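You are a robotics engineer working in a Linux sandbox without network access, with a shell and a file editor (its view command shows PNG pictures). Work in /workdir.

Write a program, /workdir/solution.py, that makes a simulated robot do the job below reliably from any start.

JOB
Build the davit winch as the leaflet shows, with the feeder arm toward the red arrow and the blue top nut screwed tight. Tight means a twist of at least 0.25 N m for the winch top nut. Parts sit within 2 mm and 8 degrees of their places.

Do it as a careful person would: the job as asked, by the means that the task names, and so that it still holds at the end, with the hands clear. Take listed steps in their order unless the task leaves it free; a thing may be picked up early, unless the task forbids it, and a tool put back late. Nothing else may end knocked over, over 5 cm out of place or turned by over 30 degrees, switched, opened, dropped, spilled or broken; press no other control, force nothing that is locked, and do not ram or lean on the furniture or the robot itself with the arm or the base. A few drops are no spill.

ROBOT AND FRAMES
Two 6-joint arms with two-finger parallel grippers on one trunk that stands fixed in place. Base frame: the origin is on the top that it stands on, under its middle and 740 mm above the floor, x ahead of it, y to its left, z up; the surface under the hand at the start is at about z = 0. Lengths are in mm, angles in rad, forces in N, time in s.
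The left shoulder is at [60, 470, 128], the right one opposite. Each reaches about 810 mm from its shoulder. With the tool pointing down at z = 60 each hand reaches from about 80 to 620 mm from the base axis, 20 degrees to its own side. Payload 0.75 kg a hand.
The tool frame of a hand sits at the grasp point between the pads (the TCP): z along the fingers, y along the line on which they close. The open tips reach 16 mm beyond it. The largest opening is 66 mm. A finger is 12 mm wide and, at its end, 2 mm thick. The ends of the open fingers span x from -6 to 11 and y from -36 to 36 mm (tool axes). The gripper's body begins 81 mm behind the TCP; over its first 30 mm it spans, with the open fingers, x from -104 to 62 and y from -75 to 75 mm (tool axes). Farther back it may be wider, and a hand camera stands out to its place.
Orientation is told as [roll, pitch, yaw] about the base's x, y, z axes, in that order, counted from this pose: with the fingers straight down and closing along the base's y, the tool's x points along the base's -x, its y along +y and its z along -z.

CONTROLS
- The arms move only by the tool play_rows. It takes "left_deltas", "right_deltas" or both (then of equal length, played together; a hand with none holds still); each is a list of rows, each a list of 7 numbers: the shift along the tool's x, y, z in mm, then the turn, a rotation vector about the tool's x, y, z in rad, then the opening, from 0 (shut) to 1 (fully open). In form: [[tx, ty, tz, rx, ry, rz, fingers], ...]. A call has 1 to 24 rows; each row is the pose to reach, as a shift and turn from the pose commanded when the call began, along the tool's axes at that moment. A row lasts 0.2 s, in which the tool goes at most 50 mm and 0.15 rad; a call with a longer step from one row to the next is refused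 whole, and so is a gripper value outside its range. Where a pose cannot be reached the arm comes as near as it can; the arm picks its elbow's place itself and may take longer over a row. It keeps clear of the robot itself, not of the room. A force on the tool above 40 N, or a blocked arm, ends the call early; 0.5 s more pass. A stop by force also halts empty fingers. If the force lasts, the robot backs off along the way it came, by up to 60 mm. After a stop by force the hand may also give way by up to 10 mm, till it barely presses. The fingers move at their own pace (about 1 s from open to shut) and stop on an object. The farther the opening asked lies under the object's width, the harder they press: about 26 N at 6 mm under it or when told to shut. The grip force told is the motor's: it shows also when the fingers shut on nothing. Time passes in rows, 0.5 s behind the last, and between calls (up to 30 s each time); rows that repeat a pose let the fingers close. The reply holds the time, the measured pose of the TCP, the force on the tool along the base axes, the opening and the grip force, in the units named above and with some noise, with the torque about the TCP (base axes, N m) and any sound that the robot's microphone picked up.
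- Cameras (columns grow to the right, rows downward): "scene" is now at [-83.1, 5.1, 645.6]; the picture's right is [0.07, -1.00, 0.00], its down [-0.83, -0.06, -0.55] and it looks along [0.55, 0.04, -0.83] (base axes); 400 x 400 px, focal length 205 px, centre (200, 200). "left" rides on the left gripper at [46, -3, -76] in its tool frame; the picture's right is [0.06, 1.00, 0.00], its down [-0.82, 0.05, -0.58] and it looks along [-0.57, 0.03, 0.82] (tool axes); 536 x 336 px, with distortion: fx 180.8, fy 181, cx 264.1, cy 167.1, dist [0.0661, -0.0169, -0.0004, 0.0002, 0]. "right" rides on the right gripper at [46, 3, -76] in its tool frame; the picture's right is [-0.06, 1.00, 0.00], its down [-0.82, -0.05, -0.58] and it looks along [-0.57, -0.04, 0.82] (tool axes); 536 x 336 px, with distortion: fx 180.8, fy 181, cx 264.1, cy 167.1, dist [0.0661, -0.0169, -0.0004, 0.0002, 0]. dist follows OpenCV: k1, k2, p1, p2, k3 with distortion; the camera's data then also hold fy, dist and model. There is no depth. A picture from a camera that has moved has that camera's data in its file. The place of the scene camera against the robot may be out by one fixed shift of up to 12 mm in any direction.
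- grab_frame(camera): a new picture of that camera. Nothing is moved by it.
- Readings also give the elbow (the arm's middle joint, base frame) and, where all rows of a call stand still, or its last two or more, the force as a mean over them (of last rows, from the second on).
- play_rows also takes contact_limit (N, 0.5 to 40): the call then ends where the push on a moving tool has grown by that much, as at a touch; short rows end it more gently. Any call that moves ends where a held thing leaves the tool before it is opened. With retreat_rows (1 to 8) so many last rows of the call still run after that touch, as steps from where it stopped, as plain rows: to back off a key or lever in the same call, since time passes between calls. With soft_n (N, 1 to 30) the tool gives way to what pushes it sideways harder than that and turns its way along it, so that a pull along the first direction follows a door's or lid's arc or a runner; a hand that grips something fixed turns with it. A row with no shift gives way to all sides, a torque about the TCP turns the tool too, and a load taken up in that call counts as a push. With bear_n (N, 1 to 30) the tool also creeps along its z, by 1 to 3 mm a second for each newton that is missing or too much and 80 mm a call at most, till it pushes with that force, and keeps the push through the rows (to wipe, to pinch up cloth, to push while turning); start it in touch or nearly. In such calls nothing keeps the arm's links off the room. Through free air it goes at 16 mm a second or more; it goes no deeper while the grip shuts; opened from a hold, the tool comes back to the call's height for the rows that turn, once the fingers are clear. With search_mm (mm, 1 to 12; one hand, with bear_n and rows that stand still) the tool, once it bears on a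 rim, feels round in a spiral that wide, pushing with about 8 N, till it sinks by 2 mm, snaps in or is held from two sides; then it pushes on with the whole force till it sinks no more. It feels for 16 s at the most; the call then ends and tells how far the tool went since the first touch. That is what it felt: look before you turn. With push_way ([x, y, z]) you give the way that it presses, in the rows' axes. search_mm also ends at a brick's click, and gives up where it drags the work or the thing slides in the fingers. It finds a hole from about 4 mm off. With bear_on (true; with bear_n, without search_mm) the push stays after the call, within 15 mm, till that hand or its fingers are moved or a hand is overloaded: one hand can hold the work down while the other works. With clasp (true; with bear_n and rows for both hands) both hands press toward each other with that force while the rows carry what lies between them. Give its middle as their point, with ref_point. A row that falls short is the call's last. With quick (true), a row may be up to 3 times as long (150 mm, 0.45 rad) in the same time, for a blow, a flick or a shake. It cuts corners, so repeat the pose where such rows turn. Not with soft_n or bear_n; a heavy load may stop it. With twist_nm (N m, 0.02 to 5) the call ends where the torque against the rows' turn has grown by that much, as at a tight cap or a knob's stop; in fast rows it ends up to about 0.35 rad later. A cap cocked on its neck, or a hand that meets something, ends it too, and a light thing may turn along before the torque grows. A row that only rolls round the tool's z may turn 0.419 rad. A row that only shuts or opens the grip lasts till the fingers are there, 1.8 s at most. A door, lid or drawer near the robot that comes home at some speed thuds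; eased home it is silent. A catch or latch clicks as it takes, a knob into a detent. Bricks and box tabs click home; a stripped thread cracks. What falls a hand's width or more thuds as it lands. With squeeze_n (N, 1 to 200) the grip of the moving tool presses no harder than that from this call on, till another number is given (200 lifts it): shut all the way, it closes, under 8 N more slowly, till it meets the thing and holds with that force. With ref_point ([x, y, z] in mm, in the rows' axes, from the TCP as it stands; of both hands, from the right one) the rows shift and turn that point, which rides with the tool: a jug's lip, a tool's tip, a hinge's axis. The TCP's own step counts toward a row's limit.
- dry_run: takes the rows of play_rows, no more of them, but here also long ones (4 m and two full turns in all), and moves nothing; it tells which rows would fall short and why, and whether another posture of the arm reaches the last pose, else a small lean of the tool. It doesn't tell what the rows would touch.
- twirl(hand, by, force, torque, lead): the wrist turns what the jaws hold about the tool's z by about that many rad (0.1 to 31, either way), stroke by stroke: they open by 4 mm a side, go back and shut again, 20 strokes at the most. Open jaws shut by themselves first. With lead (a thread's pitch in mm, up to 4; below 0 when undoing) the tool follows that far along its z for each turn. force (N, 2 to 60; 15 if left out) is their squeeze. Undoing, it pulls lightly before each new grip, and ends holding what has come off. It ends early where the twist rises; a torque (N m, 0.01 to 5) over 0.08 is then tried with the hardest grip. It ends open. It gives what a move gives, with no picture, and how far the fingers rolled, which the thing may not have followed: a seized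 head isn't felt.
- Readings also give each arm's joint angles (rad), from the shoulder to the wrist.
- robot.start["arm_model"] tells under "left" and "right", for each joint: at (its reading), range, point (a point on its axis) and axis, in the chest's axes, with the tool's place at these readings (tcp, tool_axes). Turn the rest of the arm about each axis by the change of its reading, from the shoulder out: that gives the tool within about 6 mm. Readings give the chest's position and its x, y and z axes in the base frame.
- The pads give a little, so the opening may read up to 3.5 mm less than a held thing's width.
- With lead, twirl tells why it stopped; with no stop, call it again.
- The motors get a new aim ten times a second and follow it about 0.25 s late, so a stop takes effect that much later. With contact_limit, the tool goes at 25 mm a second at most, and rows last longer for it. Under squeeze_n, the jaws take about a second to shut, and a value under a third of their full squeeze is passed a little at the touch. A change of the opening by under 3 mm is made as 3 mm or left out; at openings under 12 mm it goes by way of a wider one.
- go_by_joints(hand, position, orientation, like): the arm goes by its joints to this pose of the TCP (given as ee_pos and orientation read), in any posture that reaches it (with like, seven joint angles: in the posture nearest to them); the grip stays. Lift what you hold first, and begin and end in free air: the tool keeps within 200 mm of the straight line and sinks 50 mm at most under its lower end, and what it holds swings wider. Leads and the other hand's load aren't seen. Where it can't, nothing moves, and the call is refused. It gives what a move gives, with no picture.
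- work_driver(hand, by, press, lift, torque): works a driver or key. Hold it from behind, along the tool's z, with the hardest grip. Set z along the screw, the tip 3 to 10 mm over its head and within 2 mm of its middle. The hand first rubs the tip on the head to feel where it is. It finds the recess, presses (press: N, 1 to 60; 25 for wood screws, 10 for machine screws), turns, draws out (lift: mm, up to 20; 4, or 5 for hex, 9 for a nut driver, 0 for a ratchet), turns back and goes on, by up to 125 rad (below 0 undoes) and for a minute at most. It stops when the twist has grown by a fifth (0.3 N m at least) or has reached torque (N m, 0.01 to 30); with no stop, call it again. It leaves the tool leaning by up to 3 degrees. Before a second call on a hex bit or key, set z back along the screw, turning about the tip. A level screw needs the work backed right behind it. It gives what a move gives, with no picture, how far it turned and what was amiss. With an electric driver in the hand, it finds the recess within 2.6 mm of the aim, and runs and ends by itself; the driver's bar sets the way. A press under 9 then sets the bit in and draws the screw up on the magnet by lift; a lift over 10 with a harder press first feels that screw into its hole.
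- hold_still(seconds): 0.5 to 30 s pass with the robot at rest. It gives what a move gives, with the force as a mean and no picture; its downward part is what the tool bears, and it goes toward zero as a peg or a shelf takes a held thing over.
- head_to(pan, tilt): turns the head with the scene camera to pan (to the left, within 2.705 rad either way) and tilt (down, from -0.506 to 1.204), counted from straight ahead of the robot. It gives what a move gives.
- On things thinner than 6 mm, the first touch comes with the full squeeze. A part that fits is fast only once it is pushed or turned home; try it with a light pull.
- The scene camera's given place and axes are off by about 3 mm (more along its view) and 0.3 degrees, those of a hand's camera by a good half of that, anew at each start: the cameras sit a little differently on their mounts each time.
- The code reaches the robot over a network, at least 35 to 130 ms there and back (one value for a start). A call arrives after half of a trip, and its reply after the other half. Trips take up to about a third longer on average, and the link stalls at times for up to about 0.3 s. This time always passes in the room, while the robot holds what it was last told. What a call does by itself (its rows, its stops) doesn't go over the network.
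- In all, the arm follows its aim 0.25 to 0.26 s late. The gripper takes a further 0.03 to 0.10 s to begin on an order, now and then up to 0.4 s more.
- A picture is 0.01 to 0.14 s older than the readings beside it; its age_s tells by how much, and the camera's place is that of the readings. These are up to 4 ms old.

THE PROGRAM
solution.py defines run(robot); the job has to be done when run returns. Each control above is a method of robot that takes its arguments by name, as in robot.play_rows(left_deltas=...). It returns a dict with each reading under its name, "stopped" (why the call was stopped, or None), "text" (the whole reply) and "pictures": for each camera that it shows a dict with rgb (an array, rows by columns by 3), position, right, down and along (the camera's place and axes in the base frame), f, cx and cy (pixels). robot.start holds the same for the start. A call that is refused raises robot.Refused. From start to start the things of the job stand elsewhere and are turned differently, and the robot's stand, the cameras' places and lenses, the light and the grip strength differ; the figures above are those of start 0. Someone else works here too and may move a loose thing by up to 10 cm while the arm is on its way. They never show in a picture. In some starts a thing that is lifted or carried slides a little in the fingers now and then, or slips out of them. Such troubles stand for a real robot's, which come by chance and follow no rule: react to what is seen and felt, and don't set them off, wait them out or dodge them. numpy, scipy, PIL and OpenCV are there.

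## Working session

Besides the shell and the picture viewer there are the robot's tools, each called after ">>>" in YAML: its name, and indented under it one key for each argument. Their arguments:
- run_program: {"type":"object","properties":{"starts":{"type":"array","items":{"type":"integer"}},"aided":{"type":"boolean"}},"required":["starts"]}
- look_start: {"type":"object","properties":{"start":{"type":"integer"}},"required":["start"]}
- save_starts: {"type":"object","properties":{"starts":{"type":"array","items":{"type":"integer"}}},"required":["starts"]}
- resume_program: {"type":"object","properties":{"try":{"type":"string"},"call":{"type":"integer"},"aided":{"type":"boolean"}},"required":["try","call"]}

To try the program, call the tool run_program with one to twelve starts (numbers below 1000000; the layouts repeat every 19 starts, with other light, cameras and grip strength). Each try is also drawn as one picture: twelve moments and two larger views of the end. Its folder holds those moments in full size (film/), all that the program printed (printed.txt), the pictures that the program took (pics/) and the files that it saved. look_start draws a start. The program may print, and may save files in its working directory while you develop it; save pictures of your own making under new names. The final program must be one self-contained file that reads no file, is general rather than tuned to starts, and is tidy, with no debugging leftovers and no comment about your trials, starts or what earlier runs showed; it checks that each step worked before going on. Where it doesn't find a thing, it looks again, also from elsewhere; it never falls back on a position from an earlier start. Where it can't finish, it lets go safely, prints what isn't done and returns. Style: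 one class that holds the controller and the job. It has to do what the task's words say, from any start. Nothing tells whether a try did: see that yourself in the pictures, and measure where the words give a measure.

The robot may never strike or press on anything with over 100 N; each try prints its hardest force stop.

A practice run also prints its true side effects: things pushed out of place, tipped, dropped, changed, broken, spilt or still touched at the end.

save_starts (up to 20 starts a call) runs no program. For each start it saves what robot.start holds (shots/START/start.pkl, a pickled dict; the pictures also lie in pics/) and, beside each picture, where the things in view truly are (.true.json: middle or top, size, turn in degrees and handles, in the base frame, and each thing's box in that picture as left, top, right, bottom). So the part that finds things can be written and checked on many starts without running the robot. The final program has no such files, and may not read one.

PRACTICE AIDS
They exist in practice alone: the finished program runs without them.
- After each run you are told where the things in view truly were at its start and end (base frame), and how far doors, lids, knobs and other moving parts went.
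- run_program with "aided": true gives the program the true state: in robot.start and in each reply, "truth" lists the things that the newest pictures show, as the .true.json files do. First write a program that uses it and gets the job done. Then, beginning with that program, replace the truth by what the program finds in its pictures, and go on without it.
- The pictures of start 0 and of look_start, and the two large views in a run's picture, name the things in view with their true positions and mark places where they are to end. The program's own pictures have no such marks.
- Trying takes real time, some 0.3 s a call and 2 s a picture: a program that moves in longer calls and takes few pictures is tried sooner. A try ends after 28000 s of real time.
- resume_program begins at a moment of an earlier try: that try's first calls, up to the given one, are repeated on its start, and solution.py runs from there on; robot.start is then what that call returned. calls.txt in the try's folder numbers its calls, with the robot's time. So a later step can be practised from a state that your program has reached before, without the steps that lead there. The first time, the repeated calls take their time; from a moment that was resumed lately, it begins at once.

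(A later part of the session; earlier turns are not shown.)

```bash
cd /workdir; cat src/g_look.py
```

```text
    # ------------------------------------------------------------ looking

    def look(self, arm):
        """A picture from this hand, with the fingers blotted out."""
        view = make_view(self.robot.grab_frame(camera=arm.name)['pictures'][arm.name])
        arm.read = view.read = view.camera @ inverse(arm.given)
        view.joints = arm.q
        view.camera = self.tool(arm) @ arm.mount
        mask_fingers(view, arm.mount, arm.gap)
        return view

    def adopt(self, arm, view, fit):
        arm.errors, arm.doubt = fit.errors, fit.doubt
        view.camera = self.tool(arm) @ arm.mount

    def sight_pedestal(self, arm, view, first=None):
        """Refines the arm's errors from the pedestal. False if it doesn't show well enough."""
        back = inverse(self.pedestal)
        covers = [(*apply(back, (x, y, 0))[:2], *rest) for x, y, *rest in self.parts_bulk(arm.held)]
        reaches = (6, 4, 3, 2, 2) if first is None else (12, 9, 6, 4, 3, 2, 2)
        fit = observe(arm, view, lambda eye: pedestal_outline(eye, covers), self.pedestal, reaches, (0.55, 30), first)
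        if fit is None or fit.oddness > 8:
            return False
        self.adopt(arm, view, fit)
        return True

    def outline_of(self, part, place, holder=()):
        """The part's outline, less what other things hide of it at this place."""
        others = [row for row in self.room(part).cylinders[1:]
                  if not (holder and norm(row[:2] - place[:2, 3]) < 5)]

        def outline(eye):
            edges = part_outline(part.form, eye, holder)
            return edges[~behind(apply(place, edges[:, :3]), apply(place, eye), others, 0.8)]
        return outline

    def fit_part(self, arm, view, part, place, doubt=None):
        """Fits a part that lies about here; with doubt, whatever was seen of it before is set aside."""
        if doubt:
            watch_anew(arm, part.form, doubt)
        return observe(arm, view, self.outline_of(part, place, part.holder), place, (4, 3, 2, 1.5), (0.45, 10),
                       form=part.form)

    def resting(self, form, place, eye):
        """The place, moved along the line of sight till the part bears on the mat or the plate."""
        points, ray = apply(place, part_points(form)), place[:3, 3] - eye
        above = (points[:, 2] - np.where(self.on_plate(points, 3), PLATE_TOP, MAT)).min()
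        return shifted(place, -above * ray / ray[2]) if form.askew else place

    def settle(self, arm, view, part, fit):
        self.adopt(arm, view, fit)
        turn, period = yaw_of(inverse(part.place) @ fit.place), part.form.period
        place = fit.place @ pose(rot(2, (period and wrap(turn, period)) - turn))
        part.place = self.resting(part.form, place, view.camera[:3, 3])

    def spot_again(self, arm, view, part, half):
        """Finds the part within half of where it was last seen. False if it isn't there."""
        fits = []
        for hit in spot_part(view, part.form, part.place, half, 2):
            fit = self.fit_part(arm, view, part, hit.place, 2.5)
            if fit and hit.match + fit.support > 0.95:
                fits.append(fit)
        if fits:
            self.settle(arm, view, part, max(fits, key=lambda fit: fit.support))
        return bool(fits)

    def follow_part(self, arm, part):
        """Looks at the part that the hand is nearing."""
        view = self.look(arm)
        self.sight_pedestal(arm, view)
        fit = self.fit_part(arm, view, part, part.place)
        if fit and fit.oddness < 5 and fit.support > 0.6:
            self.settle(arm, view, part, fit)
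        elif not self.spot_again(arm, view, part, 8):
            raise Setback('the part is not where it was')

    def fit_grip(self, arm, view, spread, reaches):
        """Fits the held part, which may have moved in the fingers by this spread."""
        expected = inverse(arm.mount) @ arm.grip @ arm.illusion
        total = spread + depth_doubt(arm.held.form, expected)
        fit = fit_outline(view, self.outline_of(arm.held, self.tool(arm) @ arm.grip), expected, total, reaches)
        fit.grip = arm.grip @ from_vector(spread @ np.linalg.solve(total, to_vector(inverse(expected) @ fit.pose)))
        return fit

    def holds(self, arm):
        return arm.held is not None and arm.gap > 0.4 * min(hold.width for hold in arm.held.form.holds)

    def check_hold(self, arm):
        if not self.holds(arm):
            raise Setback('it slipped out of the fingers')

    def watch(self, arm, guided=False, anew=False):
        """Looks how the held part sits in the fingers, and where the hand is against the pedestal.

        Faint edges mislead, so unless it is looked at anew, a slide is believed only where it fits far better.
        A part that is guided can slide only up or down.
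        """
        self.check_hold(arm)
        view = self.look(arm)
        fit = kept = self.fit_grip(arm, view, play_in_grip(arm, 0.05, 0.001), (2, 1.5))
        if not guided:
            near = self.fit_grip(arm, view, play_in_grip(arm, (0.7, 0.3, 0.7), (0.01, 0.015, 0.005)), (6, 4, 3, 2, 1.5))
            fit = near if near.support > max(0.45, fit.support + (0.08 if anew else 0.22)) else fit
        if anew or fit.support < 0.55 * arm.matched:
            spread = spread_of((0.2, 0.2, 3), 0.003) if guided else play_in_grip(arm, (3, 0.55, 3), (0.02, 0.12, 0.02))
            slid = self.fit_grip(arm, view, spread, (8, 6, 4, 3, 2, 1.5))
            fit = slid if slid.support > fit.support + 0.3 and slid.count >= 10 else fit
        if fit is not kept:
            arm.grip, arm.illusion = fit.grip, inverse(fit.grip) @ arm.mount @ fit.pose
        arm.matched = fit.support if anew else (arm.matched + fit.support) / 2
        blot(view, apply(fit.pose, part_points(arm.held.form)), 5)
        self.sight_pedestal(arm, view)

    def seen_at(self, arm, part, place):
        """Whether the hand's camera shows the top of the part at this place on the pedestal."""
        view, outline = self.look(arm), self.outline_of(part, place)
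        self.sight_pedestal(arm, view)

        def top(eye):
            edges = outline(eye)
            return edges[edges[:, 2] > part.form.height - 9]

        expected = inverse(view.camera) @ place
        fit = fit_outline(view, top, expected, spread_of((0.7, 0.7, 2), (0.01, 0.01, 0.06)), (5, 4, 3, 2, 1.5))
        off = to_vector(inverse(expected) @ fit.pose)
        return fit.support > part.form.shows and fit.count > 11 and norm(off[:2]) < 2.5 and abs(off[2]) < 3

    def is_seated(self, arm, part, place):
        """Looks for the part at this place: from where the hand is, then from elsewhere."""
        if self.seen_at(arm, part, place):
            return True
        for option in vantages(self.room(), arm, place[:3, 3] + part.form.height * UP, 190)[:11:5]:
            if self.try_travel(arm, option.tool) and self.seen_at(arm, part, place):
                return True
        return False

    # ------------------------------------------------------------ finding the things

    def view_scene(self, picture):
        """Finds pedestal, mat and leaflet, to about a centimetre; the pedestal's yaw up to quarter turns."""
        view = make_view(picture)
        place, match = spot_pedestal(view, (350, 0), 300, np.radians(np.arange(0, 90, 10)))
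        if match < 0.45:
            return False
        edges = np.vstack([loop(PLATE, PLATE_TOP, 9, 0.06), rim(60, 34.7)])
        place = view.camera @ fit_outline(view, lambda eye: edges, inverse(view.camera) @ place,
                                          spread_of((8, 8, 3), (0.005, 0.005, 0.1)), (3, 2, 1.5)).pose
        pedestal = upright([*place[:2, 3], 0], yaw_of(place))
        # The plate is plain grey, and so tells the picture's colour cast.
        grey = np.median(sample(view.soft, pixels_of(view, apply(pedestal, rim(76, PLATE_TOP)[:, :3]))), 0) + 1
        view.soft *= grey.mean() / grey
        mat = spot_mat(view, pedestal)
        leaflet, match = spot_leaflet(view, mat)
        if match > 0.5:
            self.pedestal, self.mat, self.leaflet = pedestal, mat, leaflet
        return match > 0.5

    def find_bench(self):
        pan, tilt = self.reply['head pan, tilt']
        seen = self.view_scene(self.reply['pictures']['scene'])
        for by in (0.0, 0.3, -0.3):
            if not seen:
                self.reply = self.robot.head_to(pan=pan + by, tilt=min(1.2, tilt + 0.1))
                seen = self.view_scene(self.robot.grab_frame(camera='scene')['pictures']['scene'])
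        if not seen:
            raise Setback('the pedestal and the leaflet were not found')
        for arm in self.arms:
            self.regain(arm)
            self.park(arm)
        self.view_scene(self.robot.grab_frame(camera='scene')['pictures']['scene'])

    def place_camera(self, arm):
        """Learns the camera's place on the hand from the open fingers, unless another picture showed them better."""
        view = make_view(self.robot.grab_frame(camera=arm.name)['pictures'][arm.name])
        for by in block(*[(-4, 0, 4)] * 3):
            fit = fit_outline(view, lambda eye: finger_outline(66), inverse(arm.given), spread_of((1.5, 1.5, 2), 0.002),
                              (12, 7, 4, 2, 2), inverse(shifted(arm.given, by)), np.eye(4))
            if fit.support > arm.mount_support:
                arm.mount, arm.mount_support = inverse(fit.pose), fit.support

    def calibrate(self, arm, quarters):
        """Learns the camera's place, and the arm's errors from several views of the pedestal."""
        self.place_camera(arm)
        options = vantages(self.room(), arm, self.pedestal[:3, 3] + 60 * UP, 250)
        visited, good = [], 0
        while options and good < 3 and len(visited) < 7:
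            option = min(options, key=lambda option: option.cost - 5 * min(
                [norm(to_vector(inverse(option.tool) @ tool)[3:]) for tool in visited] + [0.8]))
            options = [other for other in options if other is not option]
            visited.append(option.tool)
            if not self.try_travel(arm, option.tool):
                continue
            if arm.mount_support < 0.9:
                self.place_camera(arm)
            view = self.look(arm)
            if good:
                good += self.sight_pedestal(arm, view)
                continue
            yaws = yaw_of(self.pedestal) + np.radians([90 * k + off for k in range(quarters) for off in (-5, 0, 5)])
            place, match = spot_pedestal(view, self.pedestal[:2, 3], 45, yaws)
            if match > 0.5:
                turn = round(wrap(yaw_of(place) - yaw_of(self.pedestal)) / (TURN / 4)) * TURN / 4
                self.pedestal = self.pedestal @ pose(rot(2, turn))
                good += self.sight_pedestal(arm, view, place)
        if not good:
            raise Setback(f'the {arm.name} hand does not see the pedestal')

    def on_plate(self, points, margin=0):
        return (abs(apply(inverse(self.pedestal), points)[..., :2]) < np.subtract(PLATE[0], margin)).all(-1)

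    def on_mat(self, points):
        return (abs(apply(inverse(self.mat.place), points)[..., :2]) < self.mat.half).all(-1)

    def mat_cells(self, step, margin):
        xs, ys = [np.linspace(-half, half, round(2 * half / step) + 1) for half in self.mat.half - margin]
        cells = apply(self.mat.place, block(xs, ys, (0,)))
        return cells[~self.on_plate(cells)]

    def covered(self, view, cells):
        """Which of these points show well in the view."""
        eye = view.camera[:3, 3]
        local = apply(inverse(view.camera), cells)
        near = (norm(local) < self.floor + 210) & (eye[2] - cells[:, 2] > 0.6 * norm(local)) & (local[:, 2] > 0)
        for offset in block((-15, 15), (-15, 15), (0,)):
            near &= in_sight(view, pixels_of(view, cells + offset))
        return near & ~behind(cells, eye, self.room().cylinders[1:], 5)

    def spot_form(self, arm, view, kind, form, cells):
        """What looks like a part of this form among the cells. Stray forms and former letdowns count for less."""
        centre, eye = (cells.min(0) + cells.max(0))[:2] / 2, view.camera[:3, 3]
        hits = spot_part(view, form, upright([*centre, form.rests]), norm(cells[:, :2] - centre).max() + 25, 4)
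        if form.standing or form.askew:
            hits = [closer for hit in hits for closer in spot_closer(view, form, hit.place)]
        found = []
        for hit in hits:
            part, at = Record(kind=kind, form=form, place=hit.place, holder=form.holder, eye=eye), hit.place[:3, 3]
            near = form.askew if self.on_plate(at) else self.on_mat(at) and norm((cells - at)[:, :2]).min() < 35
            fit = self.fit_part(arm, view, part, hit.place, 2.5) if near else None
            part.score = hit.match + fit.support - 0.15 * (form is not SHAPES[kind]) if fit else 0.0
            if part.score > (0.9 if form.askew else 1.0):
                part.place = self.resting(form, fit.place, eye)
                part.score -= 0.25 * sum(one.form is form and norm((one.place - part.place)[:2, 3]) < 12
                                         for one in self.letdowns)
                found.append(part)
        return found

    def sift(self, candidates, wanted):
        """The best candidates that lie neither in nor behind other things, where a part is easily mistaken."""
        chosen = []
        for part in sorted(candidates, key=lambda part: -part.score - 0.012 * min(part.form.radius, 25)):
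            room_for = sum(other.kind == part.kind for other in chosen) < wanted.count(part.kind)
            taken = np.array([*self.room().cylinders, *[row for other in chosen for row in bulk_of(other)]])
            apart = (norm(taken[:, :2] - part.place[:2, 3]) > taken[:, 2] + 0.7 * part.form.radius).all()
            face = apply(part.place, [part.form.face[0] * UP])
            if room_for and apart and not behind(face, part.eye, taken[1:], -3).any():
                chosen.append(part)
        return chosen

    def survey(self, wanted, around=None, strays=STRAYS, repeat=0):
        """Looks over the mat, or first around a point, till parts of all these kinds are found.

        Each repeat takes other points of view, as low as the height of such parts allows.
        """
        cells = self.mat_cells(25, 20)
        self.floor = min(TALLEST, 40 + max(SHAPES[kind].height for kind in wanted)) if repeat else TALLEST
        worth = np.ones(len(cells)) if around is None else np.exp(-norm(cells - around) / 70)
        room, options, candidates, chosen = self.room(), [], [], []
        for arm in self.arms:
            lens = self.look(arm)
            for target in self.mat_cells(110, 55):
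                for option in vantages(room, arm, target, self.floor + 125)[repeat::5][:2]:
                    lens.camera = option.tool @ arm.mount
                    options.append(Record(arm=arm, tool=option.tool, cost=option.cost, shows=self.covered(lens, cells)))
        while options and worth.any() and (len(chosen) < len(wanted) or min(part.score for part in chosen) < 1.15):
            best = max(options, key=lambda option: worth @ option.shows / (4 + option.cost + 4 * option.arm.parked))
            options = [option for option in options if option is not best]
            if not worth @ best.shows:
                break
            if not self.try_travel(best.arm, best.tool):
                continue
            view = self.look(best.arm)
            self.sight_pedestal(best.arm, view)
            shows = self.covered(view, cells)
            worth[shows] = 0
            sure = [part.kind for part in chosen if part.score > 1.4]
            for kind, form in [*SHAPES.items(), *strays]:
                if shows.any() and sure.count(kind) < wanted.count(kind):
                    candidates += self.spot_form(best.arm, view, kind, form, cells[shows])
            chosen = self.sift(candidates, wanted)
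        self.loose += chosen
        self.floor = MAT
```

```bash
cd /workdir; cat src/h_job.py
```

```text
    # ------------------------------------------------------------ handling parts

    def plan(self, part, step):
        """The next leg of the part's way. It ends at the part's seat or, without gates, on the mat for another hold."""
        form, room, seat = part.form, self.room(part), self.pedestal @ step.seat
        here = hold_costs(room, self.arms, form, part.place, 20, 12)
        if not form.standing:
            there = hold_costs(room, self.arms, form, seat, step.gates[0] - seat[2, 3], 5)
            endings = setting_down(form, there, seat, step.gates)
        elif form.standing.holder:
            endings = standing_up(room, self.arms, form, [seat], step.gates)
        else:
            endings = standing_up(room, self.arms, form, map(upright, self.free_spots(room, form)[:4]), ())
        best = best_leg(form, self.arms, here, endings)
        needs_holder = form.holder or part_points(form)[:, 2].min() < 0
        if best.cost > here.min() + endings.costs.min() + 6 and not needs_holder:
            turns = np.arange(0, TURN, TURN / (8 if form.standing else 4 if form.period > 1 else 1))
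            for count, spot in enumerate(self.free_spots(room, form)):
                if count >= 8 and best.cost < math.inf:
                    break
                for turn in turns:
                    place = upright(spot, yaw_of(part.place) + turn)
                    between = hold_costs(room, self.arms, form, place, 20, 12)
                    leg = best_leg(form, self.arms, here, setting_down(form, between, place, ()))
                    leg.cost += best_leg(form, self.arms, between, endings).cost + 5
                    best = min(best, leg, key=lambda option: option.cost)
        best.part = part
        return best

    def free_spots(self, room, form):
        """Places on the mat, well apart, where such a part can be set down; those that suit both hands come first."""
        cells = [cell for cell in self.mat_cells(25, 40) if norm(cell[:2] - MAST[:2]) > 190
                 and clearance(room, cell[None] + 3 * UP, floor=False) > min(39, form.radius + 20)]
        spots = []
        for cell in sorted(cells, key=lambda cell: sum((norm(cell - arm.shoulder) - 480) ** 2 for arm in self.arms)):
            if all(norm(cell - spot) > 60 for spot in spots):
                spots.append(cell)
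        return spots

    def grasp(self, leg, rise):
        return shifted(grasp_pose(leg.form, leg.part.place, leg.hold, leg.tilt), rise * UP)

    def approach(self, leg):
        """Takes the hand over the part and finds it again. False if it has moved so that a new plan is needed."""
        arm, part, before = leg.arm, leg.part, leg.part.place
        self.use(arm)
        arm.opening = min(66.0, leg.hold.width + 14)
        self.travel(arm, self.grasp(leg, leg.form.height - leg.form.level + 40))
        view = self.look(arm)
        self.sight_pedestal(arm, view)
        if not self.spot_again(arm, view, part, 20):
            raise Setback('it is not where it was')
        change = to_vector(inverse(before) @ part.place)
        return norm(change[:3]) < 10 and abs(change[5]) < 0.35

    def reach_for(self, leg):
        """Brings the open fingers down on either side of the part, looking at it on the way."""
        arm, part = leg.arm, leg.part
        rises, short = [leg.form.height - leg.form.level + 8, 4, 0], 0
        for count in range(14):
            rise = rises.pop(0)
            moved = self.nudge(arm, self.grasp(leg, rise), PADS)
            self.follow_part(arm, part)
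            off = apply(self.tool(arm), PADS) - apply(self.grasp(leg, 0), PADS)
            x, y, z = off @ rot(2, yaw_of(part.place) + leg.hold.yaw)
            short = short + 1 if z > rise + 3.5 else 0
            if not moved or short > 2 or z > rise + 9:
                raise Setback('the fingers are blocked')
            if not rises:
                amiss = max(abs(x) / 1.8, abs(y) / 3, -z / 2.2) > 0.9 + 0.06 * count
                rises = [10, 4, 0] if amiss else [-0.3] if z > 0.7 + 0.3 * count else []
                if not rises:
                    return
        raise Setback('the fingers do not get to it')

    def pick(self, leg):
        arm, part = leg.arm, leg.part
        self.reach_for(leg)
        # The closing fingers centre the part between them and turn it till it lies flush.
        tool = self.tool(arm)
        x, y, _ = tool[:3, 1] @ part.place[:3, :3]
        arm.grip = inverse(tool) @ part.place @ pose(rot(2, math.atan2(-x, y) - leg.hold.yaw))
        arm.grip[1, 3] = (inverse(self.grasp(leg, 0)) @ part.place)[1, 3]
        arm.taken, arm.illusion = arm.grip, np.eye(4)
        self.set_gap(arm, 0)
        if abs(arm.gap - leg.hold.width + 1.5) > 3.5:
            raise Setback('the fingers missed it')
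        arm.held = part
        self.holders += holder_of(part)
        sunk, part.holder = sunk_depth(part.holder), []
        self.straight(arm, shifted(self.tool(arm), (3 * sunk + 15) * UP))
        self.watch(arm, anew=True)
        if leg.rights:
            self.regard_as(arm, leg.form.standing, leg.hold.stands)

    def regard_as(self, arm, form, frame):
        """From now on the held part counts as of this form, whose frame lies so in the former one's."""
        arm.held.form, arm.grip, arm.taken = form, arm.grip @ frame, arm.taken @ frame
        arm.illusion = inverse(frame) @ arm.illusion @ frame

    def carrying(self, arm, goal, level):
        """The tool's pose at which the held part is upright over its goal, with its bottom at this level."""
        return shifted(goal, (level - goal[2, 3]) * UP) @ inverse(arm.grip)

    def level(self, arm):
        return (self.tool(arm) @ arm.grip)[2, 3]

    def astray(self, arm, goal):
        """How far the held part is from the upright line through its goal."""
        return norm((self.tool(arm) @ arm.grip - goal)[:2, 3])

    def lower(self, arm, goal, level, guided=True):
        """Brings the held part to this level over its goal, and looks at it."""
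        body = apply(self.carrying(arm, goal, max(level, goal[2, 3])), HAND_BODY)
        if clearance(self.room(arm.held), body) < 1:
            raise Setback('it has slid so that the hand has no room')
        self.nudge(arm, self.carrying(arm, goal, level), arm.grip[:3, 3], not guided)
        self.watch(arm, guided)

    def feel(self, arm):
        """Lets the robot feel round for the way down."""
        self.play(arm, [arm.command] * 3, bear_n=5, push_way=list(map(float, -arm.command[2, :3])), search_mm=3)
        self.watch(arm, True)

    def sink(self, arm, goal, level):
        """Lowers a guided part by stages, so that a snag is noticed before the fingers slide. False if it sticks."""
        for aim in [*np.arange(self.level(arm) - 12, level + 6, -24), level]:
            if self.level(arm) > aim + 4:
                self.lower(arm, goal, aim)
            if self.level(arm) > aim + 7:
                self.feel(arm)
            if self.level(arm) > aim + 7:
                return False
        return True

    def pass_gate(self, arm, goal, gate, guided):
        """Brings the held part past a level from which it is guided. False if it doesn't go in."""
        if guided and not self.sink(arm, goal, gate + 10):
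            return False
        for above in (10, 5.5, 2):
            if self.level(arm) > gate + above + 1.5:
                self.lower(arm, goal, gate + above, guided)
        if self.level(arm) > gate - 2:
            if not guided and self.astray(arm, goal) > 4:
                return False
            self.lower(arm, goal, gate - 5)
        if self.level(arm) > gate - 2:
            self.feel(arm)
        return self.level(arm) < gate - 2

    def press_home(self, arm, goal, gates):
        """Lowers the held part onto its seat. False if it sticks, though it is felt round and turned to and fro."""
        seat = goal[2, 3]
        if not gates:
            self.lower(arm, goal, seat + 6, False)
        elif self.level(arm) > seat + 12 and not self.sink(arm, goal, seat + 6):
            return False
        for beyond_seat in (2, 5):
            self.lower(arm, goal, seat - beyond_seat)
            if self.level(arm) < seat + 1:
                break
        if not gates:
            return self.level(arm) < seat + 8
        if self.level(arm) > seat + 2.5:
            self.feel(arm)
        for turn in (0.06, -0.06, 0.15, -0.15, 0.0):
            if seat + 2.2 < self.level(arm) < gates[-1] - 5:
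                self.lower(arm, goal @ pose(rot(2, turn)), seat - 4)
        return self.level(arm) < seat + 2.5 and self.astray(arm, goal) < 5

    def put(self, arm, goal, gates):
        """Sets the held part down at its goal and lets go of it."""
        part, top = arm.held, max([goal[2, 3], *gates])
        self.travel(arm, self.carrying(arm, goal, top + 25))
        for attempt in range(5):
            # The picture may have misled or missed a slide: trust by turns the picture and the grip as it was taken.
            if attempt == 3:
                arm.grip, arm.illusion, arm.matched = arm.taken, np.eye(4), 0.0
            self.watch(arm, anew=attempt not in (0, 3))
            if all(self.pass_gate(arm, goal, gate, gate < top) for gate in gates) and self.press_home(arm, goal, gates):
                self.relax(arm)
                self.set_gap(arm, arm.gap + (7.5 if gates else 14))
                arm.held, part.place = None, goal
                self.rise(arm, 25)
                return
            self.rise(arm, max(10, top + 25 - self.level(arm)))
        raise Setback('it does not go in')

    def put_back(self, leg):
        """Returns the held part to where it was taken from."""
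        arm, part, holder = leg.arm, leg.part, leg.form.holder
        if self.astray(arm, self.pedestal) < 10 and self.level(arm) < POST_TOP + 15:
            self.rise(arm, POST_TOP + 25 - self.level(arm))
        if part.form is not leg.form:
            self.regard_as(arm, leg.form, inverse(leg.hold.stands))
        self.put(arm, part.place, [part.place[2, 3] + sunk_depth(holder)] if holder else [])
        part.holder = holder
        self.holders = [row for row in self.holders if row not in holder_of(part)]

    # ------------------------------------------------------------ the top nut

    def over_nut(self, yaw, level):
        """The tool's pose on the post's axis, with the fingertips 5 mm over this level."""
        return pose(tool_axes(yaw, 0), self.pedestal[:3, 3] + (level + 20.5) * UP)

    def plan_strokes(self, level):
        """The arm that is to turn the nut, the hand's yaw at which a stroke begins, and a stroke's angle."""
        room, options = self.room(), []
        for arm in self.arms:
            natural = math.atan2(*(self.pedestal[:3, 3] - arm.shoulder)[1::-1])
            turns = np.linspace(2.2, -2.2, 23)
            tools = [self.over_nut(natural + turn, level) for turn in turns]
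            free = [strain(room, arm, tool) < math.inf and clearance(room, apply(tool, HAND_BODY)) > 12
                    for tool in tools]
            cost = strain(room, arm, tools[11])
            options += [(cost - 2 * (turns[i] - turns[j]), arm, natural + turns[i], turns[i] - turns[j])
                        for i in range(23) for j in range(i + 4, 23) if all(free[i:j + 1])]
        if not options:
            raise Setback('no hand can turn it')
        return min(options, key=lambda option: option[0])[1:]

    def roll(self, arm, angle, down, pace, **options):
        """Turns the hand about its own axis while it goes down. False if the robot stopped it."""
        start, count = arm.command, math.ceil(abs(angle) / pace)
        poses = [start @ pose(rot(2, angle * share), down * share * UP) for share in np.arange(1, count + 1) / count]
        size = int(2.9 / pace)
        return all(self.play(arm, poses[first:first + size], **options) for first in range(0, count, size))

    def twist(self, arm):
        """The torque against a clockwise turn of the hand."""
        return -arm.read[:3, 2] @ self.reply[arm.name + '_ft_torque']

    def pull_tight(self, arm, idle):
        """Turns on by small steps. True once the nut bears well over the twist that is asked."""
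        twists = []
        for _ in range(12):
            self.play(arm, [arm.command @ pose(rot(2, 0.06))] * 3)
            twists.append(self.twist(arm) - idle)
            if twists[-1] > THREAD.tight + 0.09:
                return True
        return sorted(twists)[-2] > THREAD.tight + 0.03

    def tighten(self, nut):
        """Screws the nut down in strokes, and pulls it tight."""
        level, idle = nut.place[2, 3], 0.08
        arm, yaw, stroke = self.plan_strokes(level)
        self.use(arm)
        arm.opening = 2 * nut.form.radius + 14
        self.travel(arm, self.over_nut(yaw, level + 25))
        for count in range(int(45 / stroke)):
            for _ in range(4):
                self.sight_pedestal(arm, self.look(arm))
                goal = self.over_nut(yaw, level)
                if norm((self.tool(arm) - goal)[:3, 3]) < 1.3:
                    break
                self.nudge(arm, goal, np.zeros(3))
            self.set_gap(arm, 0)
            if abs(arm.gap - 2 * nut.form.radius + 2.5) > 4:
                raise Setback('the fingers missed it')
            first = arm.q[5]
            ran = self.roll(arm, stroke, THREAD.pitch * stroke / TURN + (count == 0), 0.25, twist_nm=0.15)
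            level = max(THREAD.end, level - THREAD.pitch * (arm.q[5] - first) / TURN)
            tight = not (ran and self.twist(arm) < 0.2) and self.pull_tight(arm, idle)
            self.set_gap(arm, 2 * nut.form.radius + 14)
            if tight:
                self.regain(arm)
                self.rise(arm, 25)
                nut.place = shifted(nut.place, (THREAD.end - nut.place[2, 3]) * UP)
                return
            self.roll(arm, first - arm.q[5], -2, 0.41)
        raise Setback('it does not get tight')

    # ------------------------------------------------------------ the job

    def prepare(self):
        self.find_bench()
        self.calibrate(self.arms[0], 4)
        self.calibrate(self.arms[1], 1)
        self.survey([step.kind for step in STEPS], strays=())

    def look_again(self, around, lost):
        """Sets aside what is known of the lost part and of those near a point, and looks for them anew."""
        doubtful = [part for part in self.loose if part is lost or norm(part.place[:2, 3] - around[:2]) < 60]
        self.loose = [part for part in self.loose if not any(part is one for one in doubtful)]
        self.holders = [row for row in self.holders
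                        if norm(row[:2] - around[:2]) > 25 or norm(row[:2] - lost.place[:2, 3]) > 5]
        self.survey([part.kind for part in doubtful], around)

    def let_go(self, arm):
        if arm.opening == 0:
            self.set_gap(arm, arm.gap + 10)
        arm.held = None
        self.rise(arm, 30)

    def recover(self, leg):
        """Gets the hand free after a setback and finds out where the part is. True if it has come to its seat."""
        arm, part = leg.arm, leg.part
        if self.holds(arm):
            try:
                self.put_back(leg)
                return False
            except Setback:
                if self.holds(arm):
                    raise
        around = (apply(self.tool(arm), PADS) if arm.held else part.place[:3, 3]) * (1, 1, 0)
        if not arm.held:
            self.letdowns.append(Record(form=part.form, place=part.place))
            self.failed_holds.append(self.grasp(leg, 0))
        self.let_go(arm)
        if leg.gates and norm((around - leg.goal[:3, 3])[:2]) < 25 and self.is_seated(arm, part, leg.goal):
            return True
        self.look_again(around, part)
        return False

    def lying_about(self, kind):
        return [part for part in self.loose if part.kind == kind]

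    def next_leg(self, step):
        """The best move for any loose part of the step's kind. Where there is none, such a part is sought anew."""
        legs = []
        for repeat in range(5):
            if legs:
                self.letdowns.append(Record(form=legs[0].form, place=legs[0].part.place))
                self.look_again(legs[0].part.place[:3, 3] * (1, 1, 0), legs[0].part)
            elif repeat:
                self.survey([step.kind], repeat=repeat)
            legs = [self.plan(part, step) for part in self.lying_about(step.kind)]
            if any(leg.cost < math.inf for leg in legs):
                return min(legs, key=lambda leg: leg.cost)
        raise Setback('no hold is found' if legs else 'it is not found')

    def fit(self, step):
        """Brings one part to its seat, beginning anew after a setback."""
        for _ in range(12):
            leg = self.next_leg(step)
            try:
                if not self.approach(leg):
                    continue
                self.pick(leg)
                self.put(leg.arm, leg.goal, leg.gates)
                done = bool(leg.gates) and self.confirm(leg)
            except Setback as setback:
                print(f'{step.kind}: {setback}')
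                done = self.recover(leg)
            if done:
                leg.part.place = leg.goal
                self.loose = [part for part in self.loose if part is not leg.part]
                self.fitted.append(leg.part)
                return
        raise Setback('it could not be fitted')

    def confirm(self, leg):
        """Whether the part, which was felt to go in, shows at its seat or at least lies nowhere else."""
        kind = leg.part.kind
        if self.is_seated(leg.arm, leg.part, leg.goal):
            return True
        count = len(self.lying_about(kind))
        self.look_again(leg.goal[:3, 3] * (1, 1, 0), leg.part)
        if len(self.lying_about(kind)) == count:
            return False
        print(f'{kind}: it went in and lies nowhere else, but the pictures do not confirm that it is seated')
        return True

    def leave(self):
        """Lowers whatever is still held till it rests on something, lets go and takes both hands away."""
        for arm in self.arms:
            try:
                if self.holds(arm):
                    down = shifted(self.tool(arm), (MAT - self.level(arm)) * UP)
                    self.straight(arm, down, learn=False, contact_limit=15)
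                if arm.opening == 0:
                    self.let_go(arm)
                if self.leaflet is not None:
                    self.park(arm)
            except Setback as setback:
                print(f'The {arm.name} hand could not be parked: {setback}')

    def build(self):
        undone = [f'fit the {step.kind}' for step in STEPS] + ['tighten the top nut']
        try:
            self.prepare()
            for step in STEPS:
                self.fit(step)
                undone.pop(0)
            self.tighten(self.fitted[-1])
            print('The winch is built and its top nut is tight.')
        except (Setback, self.robot.Refused) as setback:
            print(f'Stopped ({setback}). Not done: {", ".join(undone)}.')
        self.leave()


def run(robot):
    Winch(robot).build()
```

```bash
cd /workdir; cat src/a_geometry.py src/b_vision.py
```

```text
"""Builds the davit winch from the kit on the mat, in the order of the leaflet.

The arms' readings are several millimetres and degrees off, so everything is located by fitting
the known outlines of the pedestal and the parts to the pictures of the hand cameras.
Lengths are in mm, angles in rad; poses are 4 x 4 matrices.
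"""
import math
from types import SimpleNamespace as Record

import cv2
import numpy as np
from scipy.spatial.transform import Rotation

TURN = 2 * math.pi
UP = np.array([0.0, 0.0, 1.0])
POINTING_DOWN = np.diag([-1.0, 1.0, -1.0])


# ---------------------------------------------------------------- poses

def rot(axis, angle):
    """Rotation matrix about the x (0), y (1) or z (2) axis."""
    c, s = math.cos(angle), math.sin(angle)
    i, j = (axis + 1) % 3, (axis + 2) % 3
    R = np.eye(3)
    R[i, i], R[i, j], R[j, i], R[j, j] = c, -s, s, c
    return R


def pose(R=None, p=(0, 0, 0)):
    M = np.eye(4)
    if R is not None:
        M[:3, :3] = R
    M[:3, 3] = p
    return M


def upright(p, yaw=0.0):
    return pose(rot(2, yaw), p)


def inverse(M):
    return pose(M[:3, :3].T, -M[:3, :3].T @ M[:3, 3])


def apply(M, points):
    return np.asarray(points) @ M[:3, :3].T + M[:3, 3]


def shifted(M, by):
    return pose(M[:3, :3], M[:3, 3] + by)


def from_vector(v):
    """Pose from a shift and a rotation vector."""
    return pose(cv2.Rodrigues(np.array(v[3:6], float))[0], v[:3])


def to_vector(M):
    return np.r_[M[:3, 3], Rotation.from_matrix(M[:3, :3]).as_rotvec()]


def skew(v):
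    return np.array([[0, -v[2], v[1]], [v[2], 0, -v[0]], [-v[1], v[0], 0]])


def adjoint(M):
    """Carries a small motion (shift, turn) from the frame M to its parent."""
    A = np.zeros((6, 6))
    A[:3, :3] = A[3:, 3:] = M[:3, :3]
    A[:3, 3:] = skew(M[:3, 3]) @ M[:3, :3]
    return A


def wrap(angle, period=TURN):
    return (angle + period / 2) % period - period / 2


def yaw_of(M):
    return math.atan2(M[1, 0], M[0, 0])


def heading(angle):
    return np.array([math.cos(angle), math.sin(angle), 0.0])


def tool_axes(yaw, tilt):
    """Fingers pointing down, their tips swung forward by tilt; the camera is behind them."""
    return rot(2, yaw) @ rot(1, -tilt) @ POINTING_DOWN


def block(xs, ys, zs):
    return np.stack(np.meshgrid(xs, ys, zs), -1).reshape(-1, 3).astype(float)


def norm(v):
    return np.linalg.norm(v, axis=-1)


# ---------------------------------------------------------------- arm kinematics
# Joints: waist, shoulder, elbow, forearm roll, wrist pitch, wrist roll.

WRIST_TO_TOOL = np.array([[0.0, 0, 1], [0, 1, 0], [-1, 0, 0]])


def arm_dimensions(model, chest):
    points = np.array(model['point'], float)
    shoulder, elbow, wrist = points[1], points[3], points[5]
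    upper = elbow - shoulder
    return Record(shoulder=shoulder + chest, upper=norm(upper), fore=norm(wrist - elbow),
                  hand=norm(np.array(model['tcp']) - wrist),
                  bend=math.acos(upper[2] / norm(upper)) - model['at'][1],
                  limits=np.array(model['range'])[[0, 1, 3, 4, 5, 6]])


def forward(arm, q):
    """The tool's pose, and a point on and the direction of each joint's axis."""
    waist = rot(2, q[0])
    lean = q[1] + arm.bend
    elbow = arm.shoulder + arm.upper * (waist @ [math.sin(lean), 0, math.cos(lean)])
    fore = waist @ rot(1, q[1] + q[2] - math.pi / 2)
    wrist = elbow + arm.fore * fore[:, 0]
    rolled = fore @ rot(0, q[3])
    hand = rolled @ rot(1, q[4]) @ rot(0, q[5])
    points = np.array([arm.shoulder, arm.shoulder, elbow, wrist, wrist, wrist])
    axes = np.array([UP, waist[:, 1], waist[:, 1], fore[:, 0], rolled[:, 1], hand[:, 0]])
    return pose(hand @ WRIST_TO_TOOL, wrist + arm.hand * hand[:, 0]), points, axes


def joints_for(arm, tool):
    """Joint angles with the elbow up and the wrist bent down; None if out of reach."""
    x, y, z = tool[:3, 3] - arm.hand * tool[:3, 2] - arm.shoulder
    out, span = math.hypot(x, y), math.sqrt(x * x + y * y + z * z)
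    if not 120 < span < arm.upper + arm.fore - 0.5:
        return None
    rise = math.atan2(z, out) + math.acos((arm.upper ** 2 + span ** 2 - arm.fore ** 2) / (2 * arm.upper * span))
    slope = math.atan2(z - arm.upper * math.sin(rise), out - arm.upper * math.cos(rise))
    waist, shoulder = math.atan2(y, x), math.pi / 2 - rise - arm.bend
    W = (rot(2, waist) @ rot(1, -slope)).T @ tool[:3, :3] @ WRIST_TO_TOOL.T
    return np.array([waist, shoulder, math.pi / 2 - slope - shoulder, math.atan2(W[1, 0], -W[2, 0]),
                     math.acos(min(1.0, max(-1.0, W[0, 0]))), math.atan2(W[0, 1], W[0, 2])])


def jacobian(tool, points, axes):
    """Motion of the tool (shift, turn; base axes) for each joint."""
    return np.vstack([np.cross(axes, tool[:3, 3] - points).T, axes.T])
from a_geometry import *  #DEV


# ---------------------------------------------------------------- cameras

def camera_pose(picture):
    U, _, V = np.linalg.svd(np.c_[picture['right'], picture['down'], picture['along']])
    return pose(U @ V, picture['position'])


def make_view(picture):
    rgb = np.asarray(picture['rgb'], np.uint8)
    return Record(rgb=rgb, soft=cv2.GaussianBlur(rgb.astype(np.float32), (0, 0), 0.6),
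                  focal=np.array([picture['f'], picture.get('fy', picture['f'])], float),
                  centre=np.array([picture['cx'], picture['cy']], float),
                  dist=np.array(picture.get('dist', np.zeros(5)), float),
                  camera=camera_pose(picture), blind=np.zeros(rgb.shape[:2], np.uint8))


def project(view, points):
    """Pixels of points that are given in the camera's frame."""
    depth = np.maximum(points[..., 2], 1e-3)
    x, y = points[..., 0] / depth, points[..., 1] / depth
    k1, k2, p1, p2, k3 = view.dist
    r2 = np.minimum(x * x + y * y, 3.2)
    k = 1 + r2 * (k1 + r2 * (k2 + r2 * k3))
    near = r2 < 3.2
    u = x * k + near * (2 * p1 * x * y + p2 * (r2 + 2 * x * x))
    v = y * k + near * (p1 * (r2 + 2 * y * y) + 2 * p2 * x * y)
    return np.stack([u, v], -1) * view.focal + view.centre


def pixels_of(view, points):
    return project(view, apply(inverse(view.camera), points))


def in_sight(view, uv, margin=3):
    h, w = view.blind.shape
    ok = (uv[..., 0] > margin) & (uv[..., 0] < w - 1 - margin) & (uv[..., 1] > margin) & (uv[..., 1] < h - 1 - margin)
    at = np.round(uv[ok]).astype(int)
    ok[ok] = view.blind[at[:, 1], at[:, 0]] == 0
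    return ok


def sample(image, uv):
    uv = np.clip(uv, -1000, 2000).astype(np.float32)
    grid = uv if uv.ndim == 3 else uv[:, None]
    values = cv2.remap(image, grid, None, cv2.INTER_LINEAR, borderMode=cv2.BORDER_REPLICATE)
    return values if uv.ndim == 3 else values[:, 0]


def blot(view, points, grow):
    """Marks the convex hull of these points (camera's frame) as hidden."""
    hull = cv2.convexHull(np.clip(np.round(project(view, points)), -3000, 3000).astype(np.int32))
    cv2.fillConvexPoly(view.blind, hull, 1)
    cv2.polylines(view.blind, [hull], True, 1, grow)


def tints(rgb):
    """How green, how warm and how red each pixel is, whatever its brightness."""
    r, g, b = rgb[..., 0], rgb[..., 1], rgb[..., 2]
    level = (r + g + b) / 3 + 8
    return np.stack([(g - (r + b) / 2) / level, (r - b) / level, (r - g) / level], -1)


# ---------------------------------------------------------------- outlines
# An outline is an array of rows: a point on an edge and the edge's direction there.

def rim(radius, z, centre=(0, 0), count=None):
    count = count or int(np.clip(radius * 2.2, 16, 56))
    a = (np.arange(count) + 0.5) * 2 * math.pi / count
    return np.c_[centre[0] + radius * np.cos(a), centre[1] + radius * np.sin(a), np.full(count, z),
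                 -np.sin(a), np.cos(a), 0 * a]


def segment(a, b, count, skip=0.12):
    a, b = np.array(a, float), np.array(b, float)
    along = np.linspace(skip, 1 - skip, count)[:, None] if count > 1 else np.array([[0.5]])
    return np.c_[a + (b - a) * along, np.tile((b - a) / norm(b - a), (count, 1))]


def loop(corners, z, spacing, skip=0.12):
    corners = np.c_[np.array(corners, float), np.full(len(corners), z)]
    return np.vstack([segment(a, b, max(1, round(norm(b - a) / spacing)), skip)
                      for a, b in zip(corners, np.roll(corners, -1, 0))])


def flanks(radius, low, high, eye, centre=(0, 0), count=8):
    """The two lines where an upright cylinder turns away from the eye."""
    away = eye[:2] - centre
    middle, half = math.atan2(away[1], away[0]), math.acos(min(1.0, radius / max(norm(away), 1e-6)))
    feet = [np.r_[centre, 0] + radius * heading(middle + side * half) for side in (1, -1)]
    return np.vstack([segment(foot + low * UP, foot + high * UP, count) for foot in feet])


def facing(edges, eye, sign=1):
    """Those points of a counter-clockwise edge whose outer wall faces the eye (or faces away)."""
    outward = np.c_[edges[:, 4], -edges[:, 3]]
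    return edges[sign * ((eye[:2] - edges[:, :2]) * outward).sum(1) > 0]


def behind(points, eye, cylinders, pad=0.0):
    """Which points are hidden by upright cylinders, each given as (x, y, radius, bottom, top)."""
    way = eye - points
    rise = np.where(abs(way[:, 2]) < 1e-6, 1e-6, way[:, 2])
    hidden = np.zeros(len(points), bool)
    for x, y, radius, low, high in cylinders:
        a, b = (low + 0.3 - points[:, 2]) / rise, (high - 0.3 - points[:, 2]) / rise
        enter, leave = np.maximum(np.minimum(a, b), 0), np.minimum(np.maximum(a, b), 1)
        off = points[:, :2] - (x, y)
        t = np.clip(-(off * way[:, :2]).sum(1) / ((way[:, :2] ** 2).sum(1) + 1e-9), enter, np.maximum(enter, leave))
        own = (norm(off) < radius + 0.5) & (points[:, 2] > low - 0.5) & (points[:, 2] < high + 0.5)
        hidden |= (leave > enter) & (norm(off + t[:, None] * way[:, :2]) < np.where(own, radius - 0.2, radius + pad))
    return hidden


def nearest_edges(view, uv, normals, reach):
    """For each pixel: the offset to the likeliest edge along its normal, and that edge's contrast."""
    steps = np.arange(-reach - 1, reach + 1.01, 0.5)
    colours = sample(view.soft, uv[:, None] + steps[None, :, None] * normals[:, None])
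    slope = norm(colours[:, 2:] - colours[:, :-2])
    steps = steps[1:-1]
    inner = slope[:, 1:-1]
    merit = inner * ((inner >= slope[:, :-2]) & (inner >= slope[:, 2:])) * np.exp(-(steps[1:-1] / reach) ** 2)
    rows, best = np.arange(len(uv)), merit.argmax(1) + 1
    a, b, c = slope[rows, best - 1], slope[rows, best], slope[rows, best + 1]
    offsets = steps[best] + 0.5 * np.clip(0.5 * (a - c) / np.minimum(a - 2 * b + c, -1e-6), -0.5, 0.5)
    level = colours[rows, best + 1].mean(1) + 25
    return offsets, np.where(merit.max(1) > 0, b / level, 0)


def fit_outline(view, outline, seen_at, spread, reaches, first=None, frame=None):
    """Fits a pose in the camera's frame so that the outline lies on the picture's edges.

    outline(eye) gives the edges that show from the eye's place. seen_at is the expected pose, and spread
    its covariance for small motions of frame (the thing's own frame unless another is given).
    """
    frame = seen_at if frame is None else frame
    within = inverse(frame) @ seen_at
    motion = np.zeros(6) if first is None else to_vector(inverse(frame) @ first @ inverse(within))
    prior = np.linalg.inv(spread)
    result = Record(pose=seen_at, spread=spread, support=0.0, count=0)
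    for reach in reaches:
        M = frame @ from_vector(motion) @ within
        edges = outline(inverse(M)[:3, 3])
        points = apply(M, edges[:, :3])
        uv = project(view, points)
        ok = (points[:, 2] > 15) & in_sight(view, uv)
        if ok.sum() < 6:
            return result
        edges, points, uv = edges[ok], points[ok], uv[ok]
        along = project(view, points + 0.2 * edges[:, 3:6] @ M[:3, :3].T) - uv
        normals = np.c_[-along[:, 1], along[:, 0]] / (norm(along)[:, None] + 1e-9)
        offsets, contrast = nearest_edges(view, uv, normals, reach)
        pull = np.stack([((project(view, points + 0.05 * axis) - uv) * normals).sum(1) / 0.05
                         for axis in frame[:3, :3].T], 1)
        J = np.c_[pull, np.cross(apply(inverse(frame), points) - motion[:3], pull)]
        trust = np.clip((contrast - 0.04) / 0.16, 0, 1) / 0.6 ** 2
        step = np.zeros(6)
        for scale in max(0.45, reach / 5) * np.array([2.5, 1.6, 1, 1]):
            weight = trust / (1 + ((offsets - J @ step) / scale) ** 2) ** 2
            information = J.T @ (weight[:, None] * J) + prior
            step = np.linalg.solve(information, J.T @ (weight * offsets) - prior @ motion)
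        motion = motion + step
        agrees = (abs(offsets - J @ step) < 0.8) & (contrast > 0.07)
        result = Record(pose=frame @ from_vector(motion) @ within, spread=np.linalg.inv(information),
                        support=float(agrees.mean()), count=int(agrees.sum()))
    return result


def spread_of(shift, turn):
    return np.diag(np.r_[np.broadcast_to(shift, 3), np.broadcast_to(turn, 3)] ** 2)
```

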